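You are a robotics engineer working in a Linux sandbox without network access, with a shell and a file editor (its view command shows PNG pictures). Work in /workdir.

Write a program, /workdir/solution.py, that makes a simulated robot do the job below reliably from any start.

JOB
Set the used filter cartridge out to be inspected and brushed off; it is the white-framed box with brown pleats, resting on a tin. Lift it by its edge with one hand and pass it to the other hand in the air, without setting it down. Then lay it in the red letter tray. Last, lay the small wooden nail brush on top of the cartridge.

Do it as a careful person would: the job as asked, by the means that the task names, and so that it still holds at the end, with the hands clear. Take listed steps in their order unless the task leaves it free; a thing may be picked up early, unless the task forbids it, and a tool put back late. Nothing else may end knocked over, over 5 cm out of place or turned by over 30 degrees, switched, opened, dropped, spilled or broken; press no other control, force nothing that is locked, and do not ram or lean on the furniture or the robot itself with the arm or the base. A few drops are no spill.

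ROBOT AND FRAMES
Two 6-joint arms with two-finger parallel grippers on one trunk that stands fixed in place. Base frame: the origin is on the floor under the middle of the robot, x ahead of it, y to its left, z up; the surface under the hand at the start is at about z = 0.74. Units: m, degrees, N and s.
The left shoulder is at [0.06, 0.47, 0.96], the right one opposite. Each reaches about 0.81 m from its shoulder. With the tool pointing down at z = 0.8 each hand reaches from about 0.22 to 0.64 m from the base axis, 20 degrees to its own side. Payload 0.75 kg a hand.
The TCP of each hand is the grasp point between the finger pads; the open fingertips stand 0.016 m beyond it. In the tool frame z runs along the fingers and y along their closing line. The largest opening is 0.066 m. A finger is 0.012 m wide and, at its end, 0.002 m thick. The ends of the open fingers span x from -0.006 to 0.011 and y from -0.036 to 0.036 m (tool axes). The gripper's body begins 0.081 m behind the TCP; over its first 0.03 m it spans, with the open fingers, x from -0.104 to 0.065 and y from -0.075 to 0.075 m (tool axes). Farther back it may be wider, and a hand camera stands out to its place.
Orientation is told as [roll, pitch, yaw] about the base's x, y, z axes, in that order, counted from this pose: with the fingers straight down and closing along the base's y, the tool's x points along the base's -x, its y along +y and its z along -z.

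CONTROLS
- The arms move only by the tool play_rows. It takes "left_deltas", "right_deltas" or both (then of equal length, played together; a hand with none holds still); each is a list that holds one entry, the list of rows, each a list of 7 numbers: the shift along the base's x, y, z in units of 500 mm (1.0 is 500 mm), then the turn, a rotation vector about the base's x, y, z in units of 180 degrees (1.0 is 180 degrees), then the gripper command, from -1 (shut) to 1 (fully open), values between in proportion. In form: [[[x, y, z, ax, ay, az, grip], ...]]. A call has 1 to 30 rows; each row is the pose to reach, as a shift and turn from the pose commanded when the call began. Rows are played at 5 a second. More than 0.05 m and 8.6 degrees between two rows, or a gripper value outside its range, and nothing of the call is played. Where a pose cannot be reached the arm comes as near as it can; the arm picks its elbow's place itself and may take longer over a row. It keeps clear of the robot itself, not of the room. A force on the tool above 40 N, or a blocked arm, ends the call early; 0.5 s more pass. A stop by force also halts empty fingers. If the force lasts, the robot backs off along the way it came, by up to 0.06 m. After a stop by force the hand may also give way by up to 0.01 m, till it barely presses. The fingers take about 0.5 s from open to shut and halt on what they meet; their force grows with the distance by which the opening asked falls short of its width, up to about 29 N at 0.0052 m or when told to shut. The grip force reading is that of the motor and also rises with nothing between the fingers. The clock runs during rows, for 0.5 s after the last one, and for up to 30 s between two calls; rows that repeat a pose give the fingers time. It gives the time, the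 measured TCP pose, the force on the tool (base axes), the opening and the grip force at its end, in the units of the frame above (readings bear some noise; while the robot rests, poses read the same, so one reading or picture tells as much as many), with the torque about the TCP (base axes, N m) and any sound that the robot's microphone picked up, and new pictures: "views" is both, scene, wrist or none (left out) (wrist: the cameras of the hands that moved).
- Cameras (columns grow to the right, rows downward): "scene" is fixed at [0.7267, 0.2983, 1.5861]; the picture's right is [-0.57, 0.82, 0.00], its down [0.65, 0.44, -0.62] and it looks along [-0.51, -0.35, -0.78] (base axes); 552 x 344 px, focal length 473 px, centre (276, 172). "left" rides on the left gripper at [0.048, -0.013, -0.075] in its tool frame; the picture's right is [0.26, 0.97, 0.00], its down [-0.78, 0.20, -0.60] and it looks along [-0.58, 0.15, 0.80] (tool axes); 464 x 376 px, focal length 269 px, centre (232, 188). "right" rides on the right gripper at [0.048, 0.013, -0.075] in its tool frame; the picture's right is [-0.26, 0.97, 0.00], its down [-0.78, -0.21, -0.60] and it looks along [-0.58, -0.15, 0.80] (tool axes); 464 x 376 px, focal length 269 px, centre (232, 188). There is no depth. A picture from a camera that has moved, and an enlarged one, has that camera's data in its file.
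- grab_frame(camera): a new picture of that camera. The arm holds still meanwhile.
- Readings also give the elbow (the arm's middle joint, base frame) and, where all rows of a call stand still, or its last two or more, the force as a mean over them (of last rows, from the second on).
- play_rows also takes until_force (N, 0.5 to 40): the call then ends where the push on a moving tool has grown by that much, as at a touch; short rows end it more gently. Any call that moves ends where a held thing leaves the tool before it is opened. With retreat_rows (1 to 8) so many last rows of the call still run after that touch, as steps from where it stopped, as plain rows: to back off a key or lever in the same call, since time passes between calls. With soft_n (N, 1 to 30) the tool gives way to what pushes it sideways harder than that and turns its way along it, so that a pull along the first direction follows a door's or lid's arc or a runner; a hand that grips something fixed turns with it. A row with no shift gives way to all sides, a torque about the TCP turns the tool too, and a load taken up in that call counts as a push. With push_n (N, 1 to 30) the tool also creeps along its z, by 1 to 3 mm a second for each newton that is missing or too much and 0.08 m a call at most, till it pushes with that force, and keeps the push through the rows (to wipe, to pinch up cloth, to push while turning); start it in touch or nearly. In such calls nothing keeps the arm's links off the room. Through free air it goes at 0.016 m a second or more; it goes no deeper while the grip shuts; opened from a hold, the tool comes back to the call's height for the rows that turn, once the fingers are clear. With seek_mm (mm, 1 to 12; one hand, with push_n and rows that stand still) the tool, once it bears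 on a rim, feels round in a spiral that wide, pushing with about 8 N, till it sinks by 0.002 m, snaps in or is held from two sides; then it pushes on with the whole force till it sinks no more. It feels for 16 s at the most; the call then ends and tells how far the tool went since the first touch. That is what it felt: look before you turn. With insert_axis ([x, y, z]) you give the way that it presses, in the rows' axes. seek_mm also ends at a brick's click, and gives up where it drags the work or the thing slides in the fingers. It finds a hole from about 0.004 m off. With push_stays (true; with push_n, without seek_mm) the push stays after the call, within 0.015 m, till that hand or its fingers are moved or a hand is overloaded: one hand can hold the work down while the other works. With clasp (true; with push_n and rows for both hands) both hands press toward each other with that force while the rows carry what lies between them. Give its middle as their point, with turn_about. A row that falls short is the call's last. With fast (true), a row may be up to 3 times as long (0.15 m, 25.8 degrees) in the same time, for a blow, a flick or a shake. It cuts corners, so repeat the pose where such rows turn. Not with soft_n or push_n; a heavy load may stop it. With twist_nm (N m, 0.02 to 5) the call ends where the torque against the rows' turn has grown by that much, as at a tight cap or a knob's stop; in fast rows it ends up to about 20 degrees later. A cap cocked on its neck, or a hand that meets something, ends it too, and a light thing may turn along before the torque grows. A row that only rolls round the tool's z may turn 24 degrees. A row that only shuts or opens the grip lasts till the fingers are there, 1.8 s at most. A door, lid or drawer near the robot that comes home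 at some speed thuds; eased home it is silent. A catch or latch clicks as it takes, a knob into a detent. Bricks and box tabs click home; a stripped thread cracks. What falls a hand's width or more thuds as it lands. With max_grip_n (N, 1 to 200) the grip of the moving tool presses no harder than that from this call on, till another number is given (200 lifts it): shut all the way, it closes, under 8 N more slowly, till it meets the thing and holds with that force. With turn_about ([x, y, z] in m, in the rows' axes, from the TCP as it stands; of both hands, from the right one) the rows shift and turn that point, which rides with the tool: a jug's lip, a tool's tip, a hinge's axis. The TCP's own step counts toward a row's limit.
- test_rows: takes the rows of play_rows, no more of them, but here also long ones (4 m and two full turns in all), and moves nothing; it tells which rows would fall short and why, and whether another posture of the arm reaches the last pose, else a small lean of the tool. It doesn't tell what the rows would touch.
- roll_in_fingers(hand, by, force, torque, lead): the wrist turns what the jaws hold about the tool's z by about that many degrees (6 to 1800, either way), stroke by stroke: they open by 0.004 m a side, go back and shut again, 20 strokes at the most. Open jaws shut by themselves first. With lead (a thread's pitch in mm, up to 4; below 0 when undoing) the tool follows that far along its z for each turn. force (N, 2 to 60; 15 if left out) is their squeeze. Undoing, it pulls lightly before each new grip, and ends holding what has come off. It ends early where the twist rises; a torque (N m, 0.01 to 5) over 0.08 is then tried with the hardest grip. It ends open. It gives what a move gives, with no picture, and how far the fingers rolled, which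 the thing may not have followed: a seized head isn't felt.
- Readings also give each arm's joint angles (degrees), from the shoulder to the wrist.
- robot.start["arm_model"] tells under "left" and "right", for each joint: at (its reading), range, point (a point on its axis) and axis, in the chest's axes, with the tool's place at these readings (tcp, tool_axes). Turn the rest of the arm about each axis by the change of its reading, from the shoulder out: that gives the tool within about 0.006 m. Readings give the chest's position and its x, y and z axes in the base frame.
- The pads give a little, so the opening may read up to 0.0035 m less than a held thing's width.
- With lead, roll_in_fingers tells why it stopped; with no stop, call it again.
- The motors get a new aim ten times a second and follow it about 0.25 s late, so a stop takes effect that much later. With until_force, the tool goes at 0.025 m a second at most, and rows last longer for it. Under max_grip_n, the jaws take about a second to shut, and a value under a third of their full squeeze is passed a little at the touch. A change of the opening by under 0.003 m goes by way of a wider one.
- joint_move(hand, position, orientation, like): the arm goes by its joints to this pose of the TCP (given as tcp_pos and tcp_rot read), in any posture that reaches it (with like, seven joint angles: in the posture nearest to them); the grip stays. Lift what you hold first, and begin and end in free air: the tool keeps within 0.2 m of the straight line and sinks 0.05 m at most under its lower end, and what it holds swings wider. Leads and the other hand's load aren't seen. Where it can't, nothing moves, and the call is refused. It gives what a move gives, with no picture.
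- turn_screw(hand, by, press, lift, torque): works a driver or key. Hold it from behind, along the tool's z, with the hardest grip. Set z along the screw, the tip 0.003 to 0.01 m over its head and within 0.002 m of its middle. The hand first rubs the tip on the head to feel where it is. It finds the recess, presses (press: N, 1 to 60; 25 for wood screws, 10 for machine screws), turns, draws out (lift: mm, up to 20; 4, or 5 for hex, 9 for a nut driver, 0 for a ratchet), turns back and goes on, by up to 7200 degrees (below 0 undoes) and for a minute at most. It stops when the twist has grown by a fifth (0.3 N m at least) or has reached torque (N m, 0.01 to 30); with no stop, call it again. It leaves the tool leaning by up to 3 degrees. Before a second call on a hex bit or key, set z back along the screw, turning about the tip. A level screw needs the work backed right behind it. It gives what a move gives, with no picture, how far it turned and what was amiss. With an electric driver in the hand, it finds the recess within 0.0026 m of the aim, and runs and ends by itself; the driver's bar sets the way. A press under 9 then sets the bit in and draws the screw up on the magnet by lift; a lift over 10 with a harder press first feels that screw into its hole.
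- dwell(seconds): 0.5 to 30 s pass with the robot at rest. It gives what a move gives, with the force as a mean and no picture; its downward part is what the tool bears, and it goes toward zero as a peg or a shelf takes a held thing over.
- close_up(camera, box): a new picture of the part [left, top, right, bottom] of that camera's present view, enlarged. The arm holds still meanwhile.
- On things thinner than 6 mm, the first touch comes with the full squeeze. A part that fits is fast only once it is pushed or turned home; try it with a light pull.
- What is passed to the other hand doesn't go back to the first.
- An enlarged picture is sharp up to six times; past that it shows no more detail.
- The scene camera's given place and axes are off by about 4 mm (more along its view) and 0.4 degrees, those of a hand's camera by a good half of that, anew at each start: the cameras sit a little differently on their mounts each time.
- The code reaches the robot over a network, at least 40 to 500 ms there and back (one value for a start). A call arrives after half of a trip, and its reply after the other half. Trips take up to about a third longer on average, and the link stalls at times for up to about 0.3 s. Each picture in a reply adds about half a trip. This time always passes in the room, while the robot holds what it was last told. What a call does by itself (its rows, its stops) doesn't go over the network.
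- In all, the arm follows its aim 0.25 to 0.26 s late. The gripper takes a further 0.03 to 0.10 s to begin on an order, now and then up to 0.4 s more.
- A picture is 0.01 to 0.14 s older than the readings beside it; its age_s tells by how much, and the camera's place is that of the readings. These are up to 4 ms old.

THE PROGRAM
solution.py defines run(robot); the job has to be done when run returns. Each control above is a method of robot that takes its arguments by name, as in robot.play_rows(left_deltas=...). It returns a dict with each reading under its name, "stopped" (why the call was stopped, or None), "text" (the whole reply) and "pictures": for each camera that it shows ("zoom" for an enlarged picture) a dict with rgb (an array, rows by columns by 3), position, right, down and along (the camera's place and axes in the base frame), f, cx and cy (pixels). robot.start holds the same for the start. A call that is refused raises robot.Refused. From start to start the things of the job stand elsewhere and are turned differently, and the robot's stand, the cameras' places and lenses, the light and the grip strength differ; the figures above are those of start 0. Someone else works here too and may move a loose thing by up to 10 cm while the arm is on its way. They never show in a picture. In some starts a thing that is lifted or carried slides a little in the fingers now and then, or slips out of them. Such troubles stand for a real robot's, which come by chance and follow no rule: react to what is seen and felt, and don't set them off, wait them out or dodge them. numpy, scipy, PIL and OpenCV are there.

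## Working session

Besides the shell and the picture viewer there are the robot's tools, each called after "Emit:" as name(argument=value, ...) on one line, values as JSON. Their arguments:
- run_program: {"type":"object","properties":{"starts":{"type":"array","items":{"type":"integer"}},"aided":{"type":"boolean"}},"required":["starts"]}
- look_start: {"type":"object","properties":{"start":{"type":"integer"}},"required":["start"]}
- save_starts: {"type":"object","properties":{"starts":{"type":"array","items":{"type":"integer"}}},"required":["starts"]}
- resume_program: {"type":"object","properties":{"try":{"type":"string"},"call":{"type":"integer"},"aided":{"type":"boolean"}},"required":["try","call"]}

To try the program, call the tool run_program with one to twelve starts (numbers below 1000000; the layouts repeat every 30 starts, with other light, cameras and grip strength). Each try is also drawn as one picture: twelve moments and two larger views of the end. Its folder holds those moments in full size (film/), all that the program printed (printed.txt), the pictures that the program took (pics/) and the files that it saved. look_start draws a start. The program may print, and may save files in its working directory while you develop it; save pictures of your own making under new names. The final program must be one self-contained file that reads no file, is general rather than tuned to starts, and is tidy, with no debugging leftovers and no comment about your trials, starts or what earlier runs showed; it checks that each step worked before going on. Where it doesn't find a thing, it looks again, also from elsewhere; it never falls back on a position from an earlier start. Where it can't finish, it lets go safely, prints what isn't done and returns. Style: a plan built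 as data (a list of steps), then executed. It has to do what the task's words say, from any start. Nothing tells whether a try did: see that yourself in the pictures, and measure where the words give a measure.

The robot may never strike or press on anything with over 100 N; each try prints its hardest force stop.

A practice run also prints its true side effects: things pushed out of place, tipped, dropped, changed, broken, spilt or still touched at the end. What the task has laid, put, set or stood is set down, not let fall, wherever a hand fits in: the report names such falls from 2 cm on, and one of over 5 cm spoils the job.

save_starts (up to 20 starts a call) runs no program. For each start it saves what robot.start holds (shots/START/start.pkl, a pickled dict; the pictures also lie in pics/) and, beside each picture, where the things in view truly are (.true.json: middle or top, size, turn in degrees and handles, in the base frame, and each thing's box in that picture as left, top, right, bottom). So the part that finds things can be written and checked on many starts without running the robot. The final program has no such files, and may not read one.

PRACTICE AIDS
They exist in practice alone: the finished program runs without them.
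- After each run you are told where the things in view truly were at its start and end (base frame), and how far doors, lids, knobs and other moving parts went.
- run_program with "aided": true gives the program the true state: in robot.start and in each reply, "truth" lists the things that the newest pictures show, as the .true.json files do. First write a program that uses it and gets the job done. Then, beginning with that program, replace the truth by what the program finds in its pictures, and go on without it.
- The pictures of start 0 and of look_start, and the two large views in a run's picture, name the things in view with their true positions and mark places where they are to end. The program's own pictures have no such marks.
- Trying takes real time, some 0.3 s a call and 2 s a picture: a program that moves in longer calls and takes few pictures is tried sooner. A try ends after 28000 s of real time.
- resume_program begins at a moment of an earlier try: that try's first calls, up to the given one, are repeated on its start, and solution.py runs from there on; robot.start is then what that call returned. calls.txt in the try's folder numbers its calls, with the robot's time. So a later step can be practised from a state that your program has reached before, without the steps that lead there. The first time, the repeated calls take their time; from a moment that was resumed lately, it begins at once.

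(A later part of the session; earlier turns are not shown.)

View /workdir/v/m1.jpg

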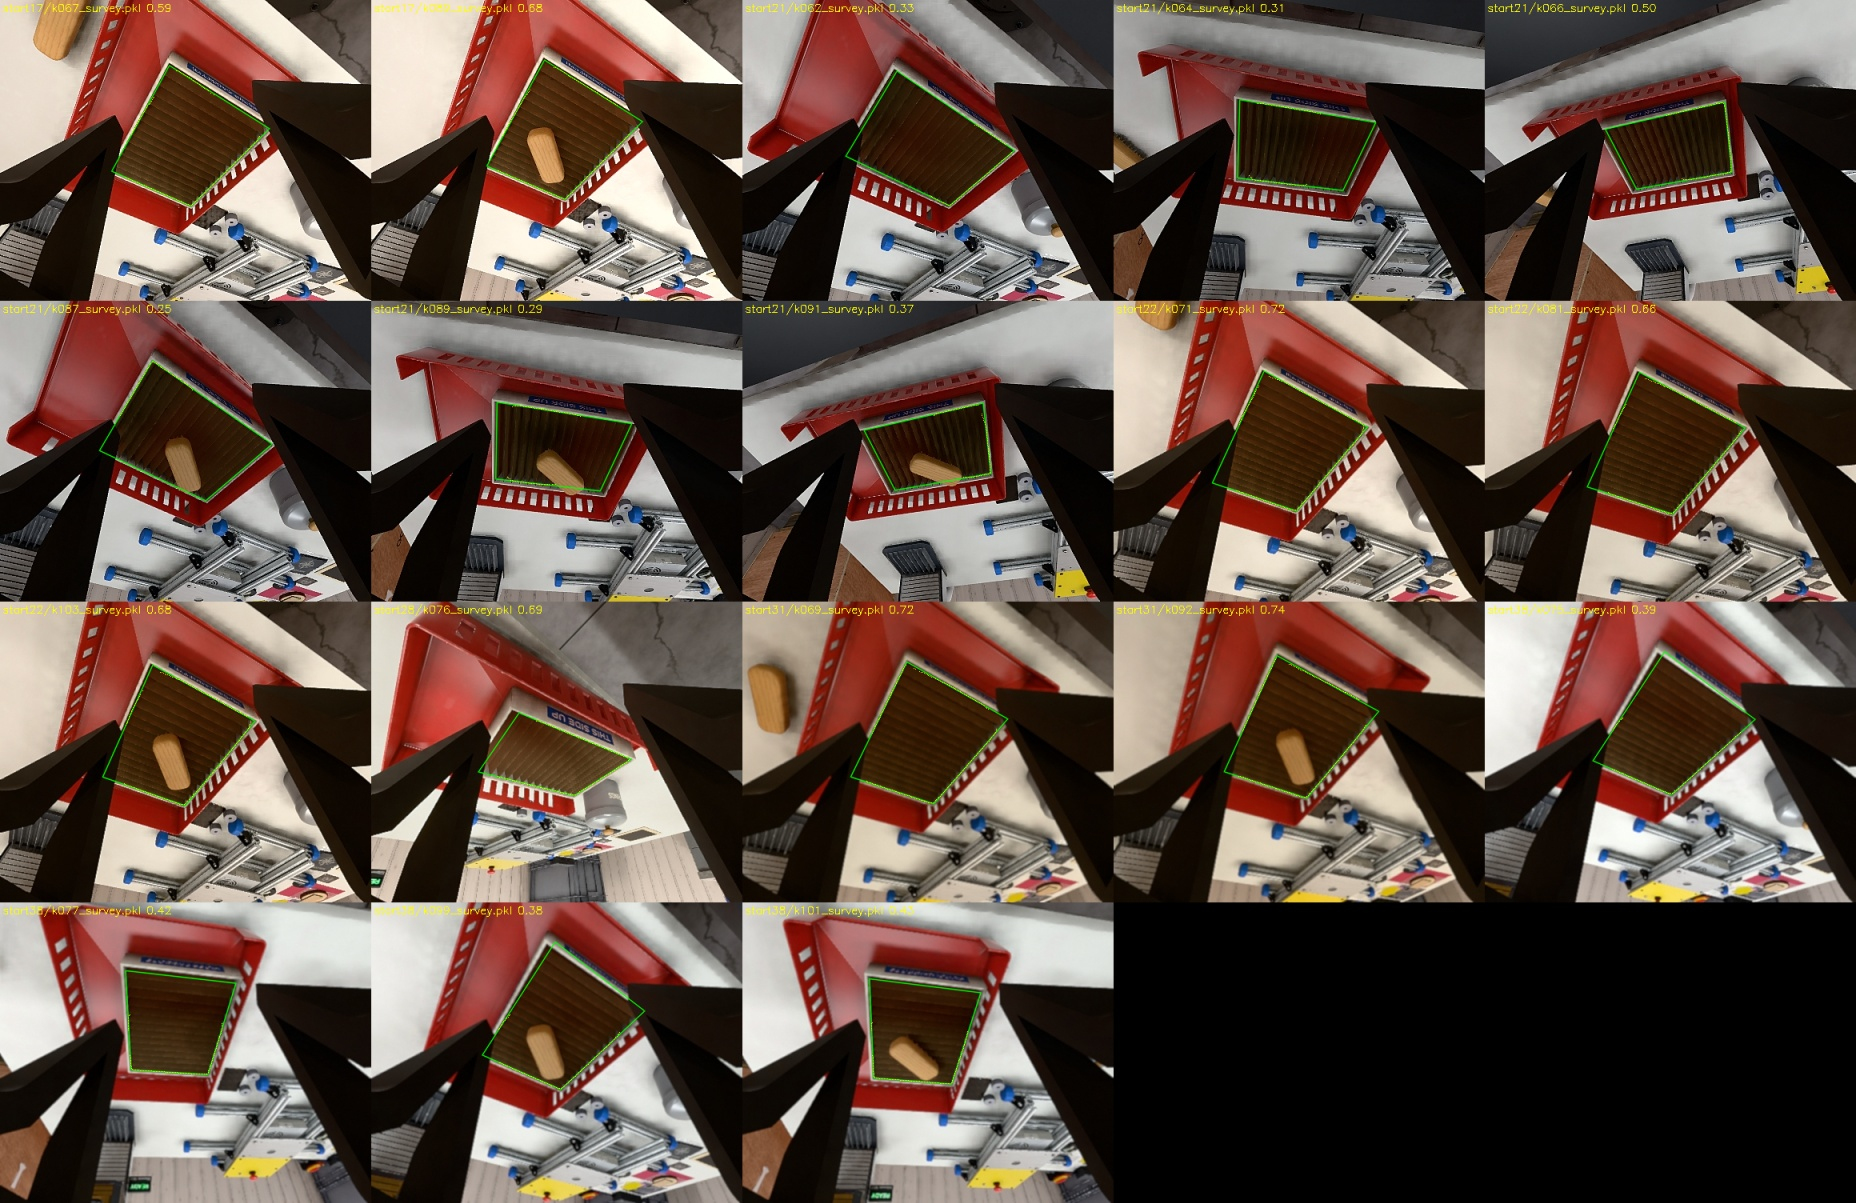

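```bash
cd /workdir && ls && wc -l src/*.py && cat src/1_geometry.py src/2_seeing.py
```

```text
build.py
data.py
dev
ex
kin.py
mont.py
ov.py
pics
rel.py
runs
shots
solution.py
src
src_v1
start0
t1.py
t10.py
t11.py
t12.py
t13.py
t14.py
t2.py
t3.py
t4.py
t5.py
t6.py
t7.py
t8.py
t9.py
tab.py
v
  128 src/1_geometry.py
  355 src/2_seeing.py
  102 src/3_moving.py
  471 src/4_job.py
   70 src/dbg.py
 1126 total
"""Pass the filter cartridge from the left hand to the right, lay it in the tray, and lay the brush on it.

The arms are soft and their readings are a few degrees off, so each grasp and each set-down is
steered by what a hand camera sees just before it.
"""
from collections import namedtuple
from functools import partial

import cv2
import numpy as np
from scipy.ndimage import median_filter
from scipy.optimize import least_squares
from scipy.spatial.transform import Rotation as Rot

UP = np.array([0.0, 0.0, 1.0])
TABLE_Z = 0.74
WORK_AREA = (0.1, 0.85, -0.7, 0.7)

# Sizes of the things. Each one's x axis runs along its length.
TIN_HEIGHT = 0.11
CARTRIDGE_HALF = np.array([0.110, 0.085, 0.020])
LABEL_HALF = np.array([0.0615, 0.01075])
TRAY_HALF = np.array([0.1725, 0.1275])
TRAY_HEIGHT = 0.065
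TRAY_FLOOR = 0.004
TRAY_WALL = 0.005
BRUSH_HALF = np.array([0.0475, 0.018, 0.017])

FINGER_TIP = 0.016
FULL_OPENING = 0.066
GRIP_DEPTH = 0.038


class Failed(Exception):
    """A step could not be done."""


# ---------------------------------------------------------------- geometry

def turn(axis, degrees):
    return Rot.from_rotvec(np.radians(degrees) * np.asarray(axis, float)).as_matrix()


def wrapped(angle, period):
    return (angle + period / 2) % period - period / 2


class Pose:
    """A place p with axes R. Calling it takes points from its own frame to the outer one."""

    def __init__(self, p=(0, 0, 0), R=np.eye(3)):
        self.p, self.R = np.array(p, float), np.array(R, float)

    def __matmul__(self, other):
        return Pose(self.p + self.R @ other.p, self.R @ other.R)

    def __call__(self, points):
        return np.asarray(points, float) @ self.R.T + self.p

    def inv(self):
        return Pose(-self.R.T @ self.p, self.R.T)

    def moved(self, shift, rotvec=(0, 0, 0)):
        return Pose(self.p + shift, Rot.from_rotvec(rotvec).as_matrix() @ self.R)

    def rotvec_to(self, other):
        return Rot.from_matrix(other.R @ self.R.T).as_rotvec()

    def yaw(self):
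        return np.degrees(np.arctan2(self.R[1, 0], self.R[0, 0]))

    def tilt(self):
        return np.degrees(np.arccos(np.clip(self.R[2, 2], -1, 1)))

    def levelled(self, z):
        return Pose([*self.p[:2], z], turn(UP, self.yaw()))


def side_axes(side, heading=0.0, dip=0.0):
    """Tool axes with one jaw above the other, pointing along heading and dip degrees below level."""
    R = turn(UP, heading) @ turn((0, 1, 0), dip)
    z, y = R[:, 0], R[:, 2] if side == "right" else -R[:, 2]
    return np.c_[np.cross(y, z), y, z]


def down_axes(heading=0.0, lean=0.0):
    """Tool axes pointing down, or leaning out along heading, with the jaws closing across heading."""
    return turn(UP, heading) @ turn((0, 1, 0), -lean) @ np.diag([-1.0, 1.0, -1.0])


Edge = namedtuple("Edge", "frame depth half_length short")


def edge_towards(cartridge, heading):
    """The side met along heading. Its frame is at the middle of that face, x inwards and z up."""
    way = turn(UP, heading)[:, 0]
    k = max(range(4), key=lambda k: (cartridge.R @ turn(UP, 90 * k))[:, 0] @ way)
    half_depth, half_length = CARTRIDGE_HALF[k % 2], CARTRIDGE_HALF[1 - k % 2]
    return Edge(Pose(R=turn(UP, 90 * k)) @ Pose([-half_depth, 0, 0]), 2 * half_depth, half_length, k % 2 == 0)


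def jaws_at(side, depth, above=0.0):
    """The tool in an edge's frame, with its fingertips `depth` past the face."""
    return Pose([depth - FINGER_TIP, 0, above], side_axes(side))


def rounded(a, b, radius, z):
    return np.array([(sx * (a - radius + radius * np.cos(t)), sy * (b - radius + radius * np.sin(t)), z)
                     for sx in (-1, 1) for sy in (-1, 1) for t in np.radians([0, 30, 60, 90])])


def hull(points):
    points = np.asarray(points, float)
    return points[cv2.convexHull(points.astype(np.float32), returnPoints=False).ravel()]


def sides(polygon):
    """Run, outward normal and length of each side of a convex polygon."""
    run = np.roll(polygon, -1, axis=0) - polygon
    length = np.maximum(np.linalg.norm(run, axis=1), 1e-9)
    normal = np.c_[run[:, 1], -run[:, 0]] / length[:, None]
    normal *= np.sign(np.sum(normal * (polygon - polygon.mean(axis=0)), axis=1))[:, None]
    return run, normal, length


def outside_by(polygon, points):
    normal = sides(polygon)[1]
    return (points @ normal.T - np.sum(normal * polygon, axis=1)).max(axis=1)


# ---------------------------------------------------------------- seeing

# Where the open fingers stand in the left hand's picture; the right hand's is its mirror image.
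OPEN_FINGERS = ([(-5, 98), (151, 95), (153, 137), (20, 380), (-5, 380)],
                [(318, 141), (470, 202), (470, 380), (336, 380), (301, 170)])
TRAY_POINTS = np.r_[rounded(*TRAY_HALF, 0.012, TRAY_HEIGHT), rounded(*(TRAY_HALF - 0.003), 0.012, 0.0)]
WOOD_POINTS = np.concatenate([rounded(*(BRUSH_HALF[:2] - inset), 0.012 - inset, z)
                              for inset, z in ((0.002, 0.001), (0.0, 0.004), (0.0, 0.014), (0.002, 0.017))])
CORNERS = np.array([[-1, -1], [1, -1], [1, 1], [-1, 1]])
CARTRIDGE_POINTS = np.array([(*corner, z) for corner in CORNERS for z in (-1, 1)]) * CARTRIDGE_HALF
LABEL_POINTS = np.c_[np.zeros(4), CORNERS * LABEL_HALF]
BORDER_STEP = 2.0


class View:
    """A white-balanced picture and its camera."""

    def __init__(self, picture, fingers_of=None):
        axes = np.array([picture["right"], picture["down"], picture["along"]], float).T
        self.pose = Pose(picture["position"], Rot.from_matrix(axes).as_matrix())
        self.f = picture["f"]
        self.centre = np.array([picture["cx"], picture["cy"]]) - 0.5
        smooth = cv2.GaussianBlur(np.asarray(picture["rgb"], np.float32) / 255, (0, 0), 0.7)
        self.picture, self.marks = picture, []  # dbg
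        self.grey = smooth.mean(axis=2)
        self.white = float(np.percentile(self.grey, 95))
        low, high = smooth.min(axis=2), smooth.max(axis=2)
        pale = (self.grey > np.percentile(self.grey, 60)) & (low > 0.7 * high) & (high < 0.98)
        cast = np.median(smooth[pale], axis=0) if pale.sum() > 500 else np.ones(3, np.float32)
        self.colour = smooth * (cast.mean() / cast)
        hue, self.sat, val = cv2.split(cv2.cvtColor(self.colour, cv2.COLOR_RGB2HSV))
        self.hue, self.val = wrapped(hue, 360), val / max(self.white, 0.05)
        self.hidden = np.zeros(self.grey.shape, bool)
        for finger in OPEN_FINGERS if fingers_of else ():
            self.hidden |= self.fill(np.array(finger))
        if fingers_of == "right":
            self.hidden = self.hidden[:, ::-1]

    def project(self, points):
        q = self.pose.inv()(points)
        return self.centre + self.f * q[..., :2] / np.maximum(q[..., 2:], 1e-3)

    def on_plane(self, pixels, z):
        rays = np.c_[(pixels - self.centre) / self.f, np.ones(len(pixels))] @ self.pose.R.T
        return self.pose.p + rays * (z - self.pose.p[2]) / np.minimum(rays[:, 2:], -1e-3)

    def pixels_per_metre(self, point):
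        return self.f / np.linalg.norm(point - self.pose.p)

    def shift_between(self, mask, other, point):
        """The shift across the view that takes a thing at the point from one mask to the other."""
        step = pixels_of(other).mean(axis=0) - pixels_of(mask).mean(axis=0) if mask.any() else np.zeros(2)
        return self.pose.R[:, :2] @ step / self.pixels_per_metre(point)

    def sample(self, image, pixels):
        grid = np.clip(pixels, -1e4, 1e4).astype(np.float32).reshape(len(pixels), -1, 2)
        return cv2.remap(image.astype(np.float32), grid, None, cv2.INTER_LINEAR).reshape(pixels.shape[:-1])

    def fill(self, polygon):
        mask = np.zeros(self.grey.shape, np.uint8)
        cv2.fillConvexPoly(mask, np.round(np.clip(polygon, -1e4, 1e4)).astype(np.int32), 1)
        return mask > 0

    def hue_within(self, low, high):
        return (self.hue > low) & (self.hue < high) & ~self.hidden

    def pleats(self):
        return self.hue_within(28, 58) & (self.sat > 0.3) & (self.val < 0.62) & (self.sat * self.val > 0.05)

    def red(self):
        return self.hue_within(-20, 15) & (self.sat > 0.35) & (self.val > 0.15)

    def blue(self):
        return self.hue_within(-175, -120) & (self.sat > 0.45) & (self.val > 0.08)

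    def wood(self, least_value):
        return self.hue_within(22, 56) & (self.sat > 0.25) & (self.sat < 0.8) & (self.val > least_value)


def blobs(mask, least):
    count, labels, stats, _ = cv2.connectedComponentsWithStats(mask.astype(np.uint8), connectivity=4)
    return [labels == k for k in range(1, count) if stats[k, cv2.CC_STAT_AREA] >= least]


def opened(mask):
    return cv2.morphologyEx(mask.astype(np.uint8), cv2.MORPH_OPEN, np.ones((3, 3), np.uint8)) > 0


def grown(mask, by):
    return cv2.distanceTransform((~mask).astype(np.uint8), cv2.DIST_L2, 3) <= by


def pixels_of(mask):
    return np.argwhere(mask)[:, ::-1].astype(float)


def border(view, region, beyond):
    """Points on the region's convex outline that have pixels of the mask `beyond` just outside them."""
    corners = hull(pixels_of(region))
    polygon = hull(np.concatenate([corners + shift for shift in ((0.25, 0), (-0.25, 0), (0, 0.25), (0, -0.25))]))
    run, normal, length = sides(polygon)
    ends = np.cumsum(length)
    at = np.arange(0, ends[-1], BORDER_STEP)
    k = np.searchsorted(ends, at, side="right")
    points = polygon[k] + run[k] * (1 - (ends[k] - at) / length[k])[:, None]
    clear = np.max([view.sample(beyond, points + out * normal[k]) for out in (1.5, 2.5, 3.5)], axis=0) > 0.5
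    return points[clear & (view.sample(~view.hidden, points + 3 * normal[k]) > 0.9)]


def fit_outline(view, points, outline, prior, shift_sd, turn_sd, start=None, pivot=Pose()):
    """The pose whose outline runs through the points, and the share of that outline which they cover.

    The sds say how far it may be from the prior, in the axes of `pivot` on the thing.
    """
    if len(points) < 15:
        return None, 0.0
    sd = np.r_[np.broadcast_to(shift_sd, 3), np.radians(np.broadcast_to(turn_sd, 3))]
    base, back = prior @ pivot, pivot.inv()

    def pose_of(x):
        return base @ Pose().moved(x[:3] * sd[:3], x[3:] * sd[3:]) @ back

    def residual(x, scale):
        off = outside_by(outline(view, pose_of(x)), points) / scale
        return np.r_[0.5 * scale * np.sign(off) * np.sqrt(np.log1p(off ** 2)), x]

    x = np.r_[base.R.T @ ((start or prior).p - prior.p), 0, 0, 0] / sd
    for scale in (10.0, 3.0, 1.0):
        x = least_squares(residual, x, args=(scale,), max_nfev=20, ftol=1e-5).x
    polygon = outline(view, pose_of(x))
    on_it = np.abs(outside_by(polygon, points)) < 2.0
    view.marks.append((points, polygon))  # dbg
    return pose_of(x), BORDER_STEP * on_it.sum() / sides(polygon)[2].sum()


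def best_of(fits):
    return max(fits, key=lambda fit: fit[1], default=(None, 0.0))


def search_plane(view, mask, z, half, band):
    """The level rectangle at height z with most of the mask in it and least in a band round it."""
    cell = 0.005
    xs, ys = np.arange(*WORK_AREA[:2], cell), np.arange(*WORK_AREA[2:], cell)
    grid = np.stack([*np.meshgrid(xs, ys, indexing="ij"), np.full((len(xs), len(ys)), z)], -1)
    plan = view.sample(mask, view.project(grid))
    n = int((np.hypot(*half) + 1.5 * band) / cell)
    offsets = cell * np.stack(np.meshgrid(*[np.arange(-n, n + 1)] * 2, indexing="ij"), -1)
    fits = []
    for yaw in range(-90, 90, 5):
        beyond = (np.abs(offsets @ turn(UP, yaw)[:2, :2]) - half).max(axis=-1)
        inner, ring = beyond < 0, (beyond > cell) & (beyond < band)
        kernel = (inner / inner.sum() - ring / ring.sum()).astype(np.float32)
        match = cv2.filter2D(plan, -1, kernel, borderType=cv2.BORDER_CONSTANT)
        k = np.unravel_index(match.argmax(), match.shape)
        fits.append((Pose(grid[k], turn(UP, yaw)), match[k]))
    return best_of(fits)


def pleat_outline(view, pose):
    """Near walls hide the pleats up to their rim; at the far walls the ridges, a little lower, show."""
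    x, y, _ = pose.inv()(view.pose.p)
    corners = np.c_[CORNERS, np.ones(4)]
    rim, ridges = np.array([0.107, 0.082, 0.020]), np.array([0.105, 0.082, 0.0175])
    size = np.where(np.array([y < -rim[1], x > rim[0], y > rim[1], x < -rim[0]])[:, None], rim, ridges)
    starts, ends = (np.c_[view.project(pose(c * size)), np.ones(4)] for c in (corners, np.roll(corners, -1, axis=0)))
    lines = np.cross(starts, ends)
    meet = np.cross(lines, np.roll(lines, 1, axis=0))
    return meet[:, :2] / np.where(np.abs(meet[:, 2:]) < 1e-9, 1e-9, meet[:, 2:])


def fit_cartridge(view, prior, reach, shift_sd, turn_sd, pivot=None):
    """The cartridge within `reach` of the prior, from the outline of its pleats."""
    expected = pleat_outline(view, prior)
    shown = view.fill(expected) & ~view.hidden
    scale = view.pixels_per_metre(prior.p)
    fits = []
    for blob in blobs(opened(view.pleats()), max(30, 0.2 * shown.sum())):
        middle = pixels_of(blob).mean(axis=0)
        shade = np.median(view.grey[blob])
        frame, fringe = (view.grey > 1.25 * shade + 0.04) & (view.sat < 0.33), grown(blob, 4)
        if outside_by(expected, middle[None])[0] > reach * scale or not (fringe & frame).any():
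            continue
        dark = (view.grey > 0.7 * shade) & (view.grey < (shade + np.median(view.grey[fringe & frame])) / 2)
        region = blob | (fringe & dark & view.hue_within(25, 65) & (view.sat > 0.45 * np.median(view.sat[blob])))
        start = prior if pivot else prior.moved(view.shift_between(shown, blob, prior.p))
        fits.append(fit_outline(view, border(view, region, frame), pleat_outline, prior, shift_sd, turn_sd,
                                start, pivot or Pose()))
    return best_of(fits)


def find_cartridge(view, base_z, loose):
    """The cartridge lying level on something at base_z. `loose` is for a camera of uncertain pose."""
    pose, match = search_plane(view, view.pleats(), base_z + 0.038, CARTRIDGE_HALF[:2] - 0.003, 0.03)
    if match < 0.3:
        return None, 0.0
    prior = pose.levelled(base_z + CARTRIDGE_HALF[2])
    return fit_cartridge(view, prior, 0.02, *(((0.04, 0.04, 0.02), (5, 5, 10)) if loose else
                                              ((0.03, 0.03, 0.002), (0.3, 0.3, 10))))


def tray_outline(view, pose):
    return hull(view.project(pose(TRAY_POINTS)))


def fit_tray(view, prior, reach, shift_sd, turn_sd):
    """The tray within `reach` of the prior, from the outline of its red parts."""
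    red, scale = view.red(), view.pixels_per_metre(prior.p)
    expected = view.fill(tray_outline(view, prior))
    near, inside = grown(expected, reach * scale), grown(expected, 0.012 * scale)
    parts = [blob for blob in blobs(red, max(30, 0.005 * expected.sum())) if near[blob].mean() > 0.8]
    if not parts:
        return None, 0.0
    largest = max(map(np.sum, parts))
    region = np.any([blob for blob in parts if blob.sum() > 0.3 * largest or inside[blob].mean() > 0.9], axis=0)
    points = border(view, region, ~red)
    if len(points):
        points = points[view.sample(grown(region, 2), points) > 0.5]
    start = prior.moved(view.shift_between(expected, view.fill(hull(pixels_of(region))), prior.p))
    return best_of([fit_outline(view, points, tray_outline, prior, shift_sd, turn_sd, pose) for pose in (prior, start)])


def find_tray(view, loose):
    pose, match = search_plane(view, view.red(), TABLE_Z + TRAY_HEIGHT / 2, TRAY_HALF + 0.012, 0.04)
    if match < 0.15:
        return None, 0.0
    sds = ((0.05, 0.05, 0.02), (3, 3, 15)) if loose else ((0.05, 0.05, 0.002), (0.3, 0.3, 15))
    return best_of([fit_tray(view, pose.levelled(TABLE_Z) @ Pose(R=turn(UP, k)), 0.08, *sds) for k in (0, 90)])


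def wood_outline(view, pose):
    return hull(view.project(pose(WOOD_POINTS)))


def find_brush(view, base_z, loose):
    """The brush standing on something at base_z, from the outline of its wooden back."""
    fits = []
    # The brighter masks part the wood from pleats behind it.
    for wood, blob in [(wood, blob) for wood in map(view.wood, (0.35, 0.48, 0.6)) for blob in blobs(opened(wood), 40)]:
        spots = view.on_plane(hull(pixels_of(blob)), base_z + 0.028)[:, :2]
        middle, size, angle = cv2.minAreaRect(spots.astype(np.float32))
        within = WORK_AREA[0] < middle[0] < WORK_AREA[1] and WORK_AREA[2] < middle[1] < WORK_AREA[3]
        if not (within and 0.055 < max(size) < 0.15 and 0.012 < min(size) < 0.075):
            continue
        prior = Pose([*middle, base_z + BRUSH_HALF[2]], turn(UP, angle + (90 if size[1] > size[0] else 0)))
        points = border(view, blob, ~wood & ~view.red())
        sds = ((0.03, 0.03, 0.015), (3, 3, 15)) if loose else ((0.02, 0.02, 0.002), (0.5, 0.5, 15))
        pose, share = fit_outline(view, points, wood_outline, prior, *sds)
        if pose and abs(pose.p[2] - prior.p[2]) < 0.035:
            fits.append((pose, share))
    return best_of(fits)


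def label_outline(view, face):
    return view.project(face(LABEL_POINTS))


def fit_label(view, face, sd):
    """A side face from the blue label in its middle, or None."""
    expected = view.fill(label_outline(view, face)) & ~view.hidden
    blue, near = view.blue(), grown(expected, 3 * sd * view.pixels_per_metre(face.p))
    lettered = cv2.morphologyEx(blue.astype(np.uint8), cv2.MORPH_CLOSE, np.ones((5, 5), np.uint8)) > 0
    labels = [blob for blob in blobs(lettered, max(800, 0.25 * expected.sum())) if near[blob].mean() > 0.5]
    if not labels:
        return None
    label = max(labels, key=np.sum)
    points = border(view, label, ~blue & (view.grey > 1.2 * np.median(view.grey[label & blue])))
    if len(points) < 60:
        return None
    fits = []
    for aside in (-0.04, 0.0, 0.04):
        start = face.moved(view.shift_between(expected, label, face.p)) @ Pose([0, aside, 0])
        pose, _ = fit_outline(view, points, label_outline, face, (sd, 0.03, sd), (6, 0.1, 6), start)
        fits.append((pose, np.mean(np.abs(outside_by(label_outline(view, pose), points)) < 2)))
    pose, matched = best_of(fits)
    return pose if matched > 0.7 else None


def face_lines(view, face, half_length, sd):
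    """The lower and upper edge of a side face as two picture points each, and how clear they are.

    The picture is unrolled onto the face. The edges are two long, sharp lines, the cartridge's
    thickness apart, with nothing between them but the pale frame.
    """
    dz, reach = 0.0004, CARTRIDGE_HALF[2] + 0.004 + 3 * sd
    ts, zs = np.arange(0.008 - half_length, half_length - 0.008, 0.001), np.arange(-reach, reach, dz)
    t, z = np.meshgrid(ts, zs)
    pixels = view.project(face(np.stack([0 * t, t, z], -1)))
    usable = view.sample(~view.hidden, pixels) > 0.99
    usable = cv2.erode(usable.astype(np.uint8), np.ones((5, 5), np.uint8), borderValue=0)
    if usable.any(axis=0).sum() < 30:
        return None, 0.0
    shades = cv2.blur(np.stack([view.sample(np.log(view.colour[..., c] + 0.03), pixels) for c in range(3)], -1), (5, 1))
    shades += 1.5 * (shades - shades.mean(axis=2, keepdims=True))
    step = np.roll(shades, 2, axis=0) - np.roll(shades, -2, axis=0)
    step = np.linalg.norm(step - median_filter(step, (17, 1, 1)), axis=2)
    crest = step / (cv2.dilate(step, np.ones((7, 1), np.uint8)) + 1e-6)
    evidence = np.clip((step - 0.04) / 0.16, 0, 1) * crest ** 2 * usable

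    span = ts[usable.any(axis=0)][[0, -1]]
    slopes = np.arange(-0.2, 0.2, 0.005)
    columns = np.indices(t.shape, np.float32)[1]
    rows = [((z + slope * (t - span.mean()) - zs[0]) / dz).astype(np.float32) for slope in slopes]

    def summed(image):
        return np.array([cv2.remap(image.astype(np.float32), columns, r, cv2.INTER_LINEAR).sum(axis=1) for r in rows])

    count = summed(usable)
    score = summed(evidence) / (count + 15)
    pale = (summed(view.sample((view.sat < 0.35) & (view.val > 0.1), pixels) * usable) + 1) / (count + 1)
    peaks = np.argwhere((score == cv2.dilate(score, np.ones((5, 7), np.uint8))) & (score > 0.2))
    lines = sorted(map(tuple, peaks), key=lambda line: -score[line])[:25]
    pairs = []
    for low in lines:
        for high in lines:
            thickness, taper = zs[high[1]] - zs[low[1]], slopes[high[0]] - slopes[low[0]]
            surprise = np.array([(zs[high[1]] + zs[low[1]]) / 2 / (1.5 * sd), taper / 0.06,
                                 (thickness - 2 * CARTRIDGE_HALF[2]) / (0.002 + 0.3 * sd)])
            if np.abs(surprise).max() < 2.5:
                between = np.arange(low[1] + 6, high[1] - 6)
                fan = np.round(np.interp(between, (low[1], high[1]), (low[0], high[0]))).astype(int)
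                plain = (1 - score[fan, between].max()) * pale[fan, between].mean()
                pairs.append(((low, high), np.sqrt(score[low] * score[high]) * plain * np.exp(-surprise @ surprise / 4)))
    pair, merit = best_of(pairs)
    if pair is None:
        return None, 0.0
    return [view.project(face(np.c_[[0, 0], span, zs[k] + slopes[i] * (span - span.mean())])) for i, k in pair], merit


def fit_face(view, face, half_length, sd):
    """A side face that is within about `sd` of the prior, from its label or its two long edges, or None."""
    view.merit = 1.0  # dbg
    labelled = fit_label(view, face, sd)
    if labelled:
        return labelled
    lines, merit = face_lines(view, face, half_length, sd)
    view.merit, view.lines = merit, lines  # dbg
    if merit < 0.15:
        return None
    sds = np.array([sd, 2 * sd, 0.15, 5 * sd])

    def pose_of(x):
        out, up, roll, yaw = x * sds
        return face @ Pose().moved([out, 0, up], [roll, 0, yaw])

    def residual(x):
        pose, off = pose_of(x), []
        rim = 0.003 if pose.inv()(view.pose.p)[2] > CARTRIDGE_HALF[2] else 0.0
        for points, inset, z in zip(lines, (0.0, rim), (-CARTRIDGE_HALF[2], CARTRIDGE_HALF[2])):
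            a, b = view.project(pose([[inset, -0.04, z], [inset, 0.04, z]]))
            off += list((points - a) @ [a[1] - b[1], b[0] - a[0]] / np.linalg.norm(b - a))
        return np.r_[off, x]

    return pose_of(least_squares(residual, np.zeros(4)).x)
```

```bash
cd /workdir && cat src/3_moving.py src/dbg.py build.py
```

```text
# ---------------------------------------------------------------- moving

WRIST = (0.0, 0.0, -0.2)
WRIST_REACH = 0.57
# Half of the band in which friction holds the waist, the shoulder and the elbow still.
DEAD_BAND = np.radians([0.15, 0.9, 0.45])


class Arm:
    def __init__(self, job, side):
        self.job, self.side = job, side
        self.aim, self.grip, self.slack = self.tcp, 1.0, np.zeros(3)
        self.camera = self.tcp.inv() @ View(job.state["pictures"][side]).pose
        self.shoulder = np.add(job.state["chest position"], job.state["arm_model"][side]["point"][1])
        self.put_back = None  # where what the hand holds can be set down again

    @property
    def tcp(self):
        R = Rot.from_euler("xyz", self.job.state[self.side + "_tcp_rot"], degrees=True).as_matrix()
        return Pose(self.job.state[self.side + "_tcp_pos"], R @ down_axes())

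    @property
    def opening(self):
        return self.job.state[self.side + "_opening"]

    def holds(self, width):
        return self.grip < 0 and abs(self.opening - width) < 0.007

    def hinges(self):
        """Axes of the waist, the shoulder and the elbow, and a point on each."""
        across = np.cross(UP, self.tcp(WRIST) - self.shoulder)
        across /= np.linalg.norm(across)
        return np.array([UP, across, across]), np.array([self.shoulder] * 2 + [self.job.state[self.side + "_elbow"]])

    def joint_turns(self, start, end):
        axes, points = self.hinges()
        return np.linalg.lstsq(np.cross(axes, self.tcp(WRIST) - points).T, end(WRIST) - start(WRIST), rcond=None)[0]

    def play(self, *poses, grip=None, step=0.035, turn_step=7.0, rest=1, **stops):
        """Command a path through the poses, the grip changing evenly along it. False if it was cut short."""
        path, last = [], self.aim
        for pose in poses:
            shift, rotvec = pose.p - last.p, last.rotvec_to(pose)
            n = int(np.ceil(max(1, np.linalg.norm(shift) / step, np.degrees(np.linalg.norm(rotvec)) / turn_step)))
            path += [last.moved(shift * k / n, rotvec * k / n) for k in range(1, n + 1)]
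            last = pose
        grips = np.linspace(self.grip, self.grip if grip is None else grip, len(path) + 1)[1:]
        todo = list(zip(path, grips)) + [(last, grips[-1])] * rest
        while todo:
            batch, todo = todo[:30], todo[30:]
            rows = [[*((pose.p - self.aim.p) / 0.5), *(self.aim.rotvec_to(pose) / np.pi), g] for pose, g in batch]
            self.job.state = self.job.robot.play_rows(**{self.side + "_deltas": [np.array(rows).tolist()]}, **stops)
            for pose, self.grip in batch:
                self.slack = np.clip(self.slack + self.joint_turns(self.aim, pose), -DEAD_BAND, DEAD_BAND)
                self.aim = pose
            DBG.move(self)  # dbg
            if self.job.state["stopped"] or "out of reach" in self.job.state["text"]:
                self.aim, self.slack = self.tcp, np.zeros(3)
                return False
        return True

    def steer(self, *poses, **how):
        """Like play, but allowing for how the soft joints trail their command, and stick where they turn back."""
        tcp, (axes, points) = self.tcp, self.hinges()
        need = self.joint_turns(tcp, poses[0])
        extra = np.where(np.abs(need) > 0.003, np.sign(need) * DEAD_BAND - self.slack, 0.0)
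        lag = self.aim.p - tcp.p + extra @ np.cross(axes, tcp.p - points), tcp.rotvec_to(self.aim) + extra @ axes
        return self.play(*[pose.moved(*lag) for pose in (tcp, *poses)], **how)

    def reach(self, pose, within=0.002, tries=3, **how):
        """Steer until the readings are at the pose. Only for free air: against a thing it would press ever harder."""
        for _ in range(tries):
            if not self.steer(pose, **how):
                return False
            if np.linalg.norm(self.tcp.p - pose.p) < within:
                break
        return True

    def set_opening(self, opening, rows=1, rest=3):
        self.play(*[self.aim] * rows, grip=2 * opening / FULL_OPENING - 1, rest=rest)

    def draw_back(self, by):
        self.steer(self.tcp @ Pose([0, 0, -by]), step=0.02)

    def rise(self, by):
        self.steer(self.tcp.moved(by * UP), step=0.02)

    def aim_camera(self, point, axes, distance, off_centre=(0.0, 0.1)):
        """Go where the camera has the point at that distance, so many focal lengths right of and below centre."""
        ray = np.array([*off_centre, 1.0])
        self.steer(Pose(point - axes @ self.camera(distance * ray / np.linalg.norm(ray)), axes))

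    def view(self):
        return View(self.job.picture(self.side), self.side if self.grip > 0.9 else None)

    def axes_over(self, point):
        """Tool axes that reach down to the point, leaning out no more than they must."""
        x, y, _ = point - self.shoulder
        lean = np.degrees(np.arcsin(np.clip((np.hypot(x, y) - WRIST_REACH) / -WRIST[2], 0, 0.6)))
        return np.degrees(np.arctan2(y, x)), lean


import pickle as _pickle
np.set_printoptions(precision=4, suppress=True, linewidth=200)
class _Dbg:
    NAMES = {"cartridge": "used filter cassette", "tray": "letter tray", "brush": "nail brush"}
    def wrap(self, robot):
        self.known, self.moves, self.n, self.robot, self.t = {}, [], 0, robot, 0
        dbg = self
        class W:
            start, Refused = robot.start, robot.Refused
            def __getattr__(s, name):
                def call(**kw):
                    r = getattr(robot, name)(**kw); dbg.n += 1; dbg.take(r); return r
                return call
        self.take(robot.start)
        _pickle.dump(robot.start.get("arm_model"), open("model.pkl", "wb"))
        return W()
    def take(self, r):
        self.t = r.get("time", self.t)
        for t in r.get("truth", []): self.known[t["name"]] = t
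    def say(self, *a): print("%3d %5.1f" % (self.n, self.t), *a)
    def truth(self, name):
        t = self.known.get(self.NAMES[name])
        return t and Pose(np.array(t["centre"]) - (0.032 * UP if name == "tray" else 0), turn(UP, t["yaw"] + (0 if name == "brush" else 90)))
    def ts(self, name):
        t = self.known.get(self.NAMES[name]); return "| %s %s y%s t%s z%s" % (name[:4], t["centre"], t["yaw"], t["tilt"], t["foot_top_z"]) if t else ""
    def move(self, arm):
        s = arm.job.state
        extra = [l for l in s["text"].split("\n") if not l.startswith(("left_", "right_", "chest", "time", "left joints", "right joints"))]
        if extra: self.say("TEXT", arm.side, extra)
        f = np.linalg.norm(s[arm.side + "_contact_force"])
        if f > 24: self.say("FORCE", arm.side, s[arm.side + "_contact_force"])
        self.moves.append(dict(n=self.n, side=arm.side, aim=(arm.aim.p, arm.aim.R), tcp=(arm.tcp.p, arm.tcp.R), q=s[arm.side + "_joint angles"], F=s[arm.side + "_contact_force"], opening=arm.opening, t=self.t))
        _pickle.dump(self.moves, open("moves.pkl", "wb"))
    def save(self, tag, view):
        im = np.ascontiguousarray(view.picture["rgb"][..., ::-1]).copy()
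        for points, polygon in view.marks:
            cv2.polylines(im, [np.round(np.clip(polygon, -2000, 2000) * 16).astype(np.int32)], True, (0, 255, 0), 1, cv2.LINE_AA, 4)
            for q in points: im[int(np.clip(round(q[1]), 0, im.shape[0] - 1)), int(np.clip(round(q[0]), 0, im.shape[1] - 1))] = (0, 255, 255)
        for l in getattr(view, "lines", None) or []: cv2.line(im, *[tuple(np.round(np.clip(p, -2000, 2000) * 16).astype(int).tolist()) for p in l], (255, 0, 255), 1, cv2.LINE_AA, 4)
        cv2.putText(im, "%d %s" % (self.n, tag), (3, im.shape[0] - 8), 0, 0.6, (0, 255, 255), 2)
        cv2.imwrite("d%03d.jpg" % self.n, im)
    def keep(self, view, **kw):
        pic = dict(view.picture); pic["rgb"] = cv2.imencode(".png", pic["rgb"])[1]
        _pickle.dump(dict(kw, known=dict(self.known), pic=pic, pose=(view.pose.p, view.pose.R)), open("k%03d_%s.pkl" % (self.n, kw["tag"].split()[0]), "wb"))
    def see(self, tag, view, pose, share, name, arm=None, prior=None):
        self.save(tag, view); T = self.truth(name); self.keep(view, tag=tag, prior=prior and (prior.p, prior.R), result=pose and (pose.p, pose.R), fingers=bool(view.hidden.any()))
        if pose is None: return self.say(tag, "none", self.ts(name))
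        self.say(tag, "p", pose.p.round(3), "yaw %.0f tilt %.0f share %.2f" % (pose.yaw(), pose.tilt(), share), "err %s" % ((pose.p - T.p) * 1000).round() if T else "", "in tool %s" % (arm.tcp.inv()(pose.p) * 1000).round() if arm else "")
    def rel(self, tag, view, tray, cart, share, prior):
        self.save(tag, view); self.keep(view, tag=tag, prior=(prior.p, prior.R))
        if tray is None or cart is None: return self.say(tag, "none %.2f" % share)
        r = tray.inv() @ cart; T, C = self.truth("tray"), self.truth("cartridge"); more = ""
        if T and C:
            T = T @ Pose(R=turn(UP, 180 * round((tray.yaw() - T.yaw()) / 180))); more = "err %s" % ((r.p - T.inv()(C.p)) * 1000).round()
        self.say(tag, "tray", tray.p[:2].round(3), "rel", (r.p * 1000).round(), "yaw %.1f tilt %.1f share %.2f" % (wrapped(r.yaw(), 180), r.tilt(), share), more, self.ts("cartridge"))
    def face(self, tag, view, face, seen, arm, edge):
        self.save(tag, view)
        if not tag.startswith("lean"): self.keep(view, tag=tag, face=(face.p, face.R), side=arm.side, tcp=(arm.tcp.p, arm.tcp.R), fingers=bool(view.hidden.any()), half=edge.half_length)
        if seen is None: return self.say(tag, arm.side[0], "none %.2f" % view.merit)
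        d = face.inv() @ seen
        self.say(tag, arm.side[0], "m%.2f" % view.merit, "d", (d.p * 1000).round(1), np.degrees(Pose().rotvec_to(d)).round(1), "tcp", (seen.inv()(arm.tcp.p) * 1000).round(1))
    def note(self, tag, arm, look=False):
        if "truth" in self.robot.start:
            r = self.robot.grab_frame(camera="scene"); self.n += 1; self.take(r)
            if look: self.save(tag, View(r["pictures"]["scene"]))
        s = arm.job.state
        self.say(tag, arm.side[0], arm.tcp.p.round(3), s[arm.side + "_tcp_rot"], "o", arm.opening, "g", s[arm.side + "_grip_force"], self.ts("brush" if "brush" in tag else "cartridge"), (self.known.get("letter tray") or {}).get("centre", ""))
DBG = _Dbg()
import sys,glob,re
src=''.join(open(f).read() for f in sorted(glob.glob('src/[0-9]_*.py')))
if len(sys.argv)>1 and sys.argv[1]=='final':
    src=''.join(l for l in src.splitlines(True) if not l.rstrip().endswith('# dbg'))
else: src+=open('src/dbg.py').read()
compile(src,'solution.py','exec')
open('solution.py','w').write(src)
```

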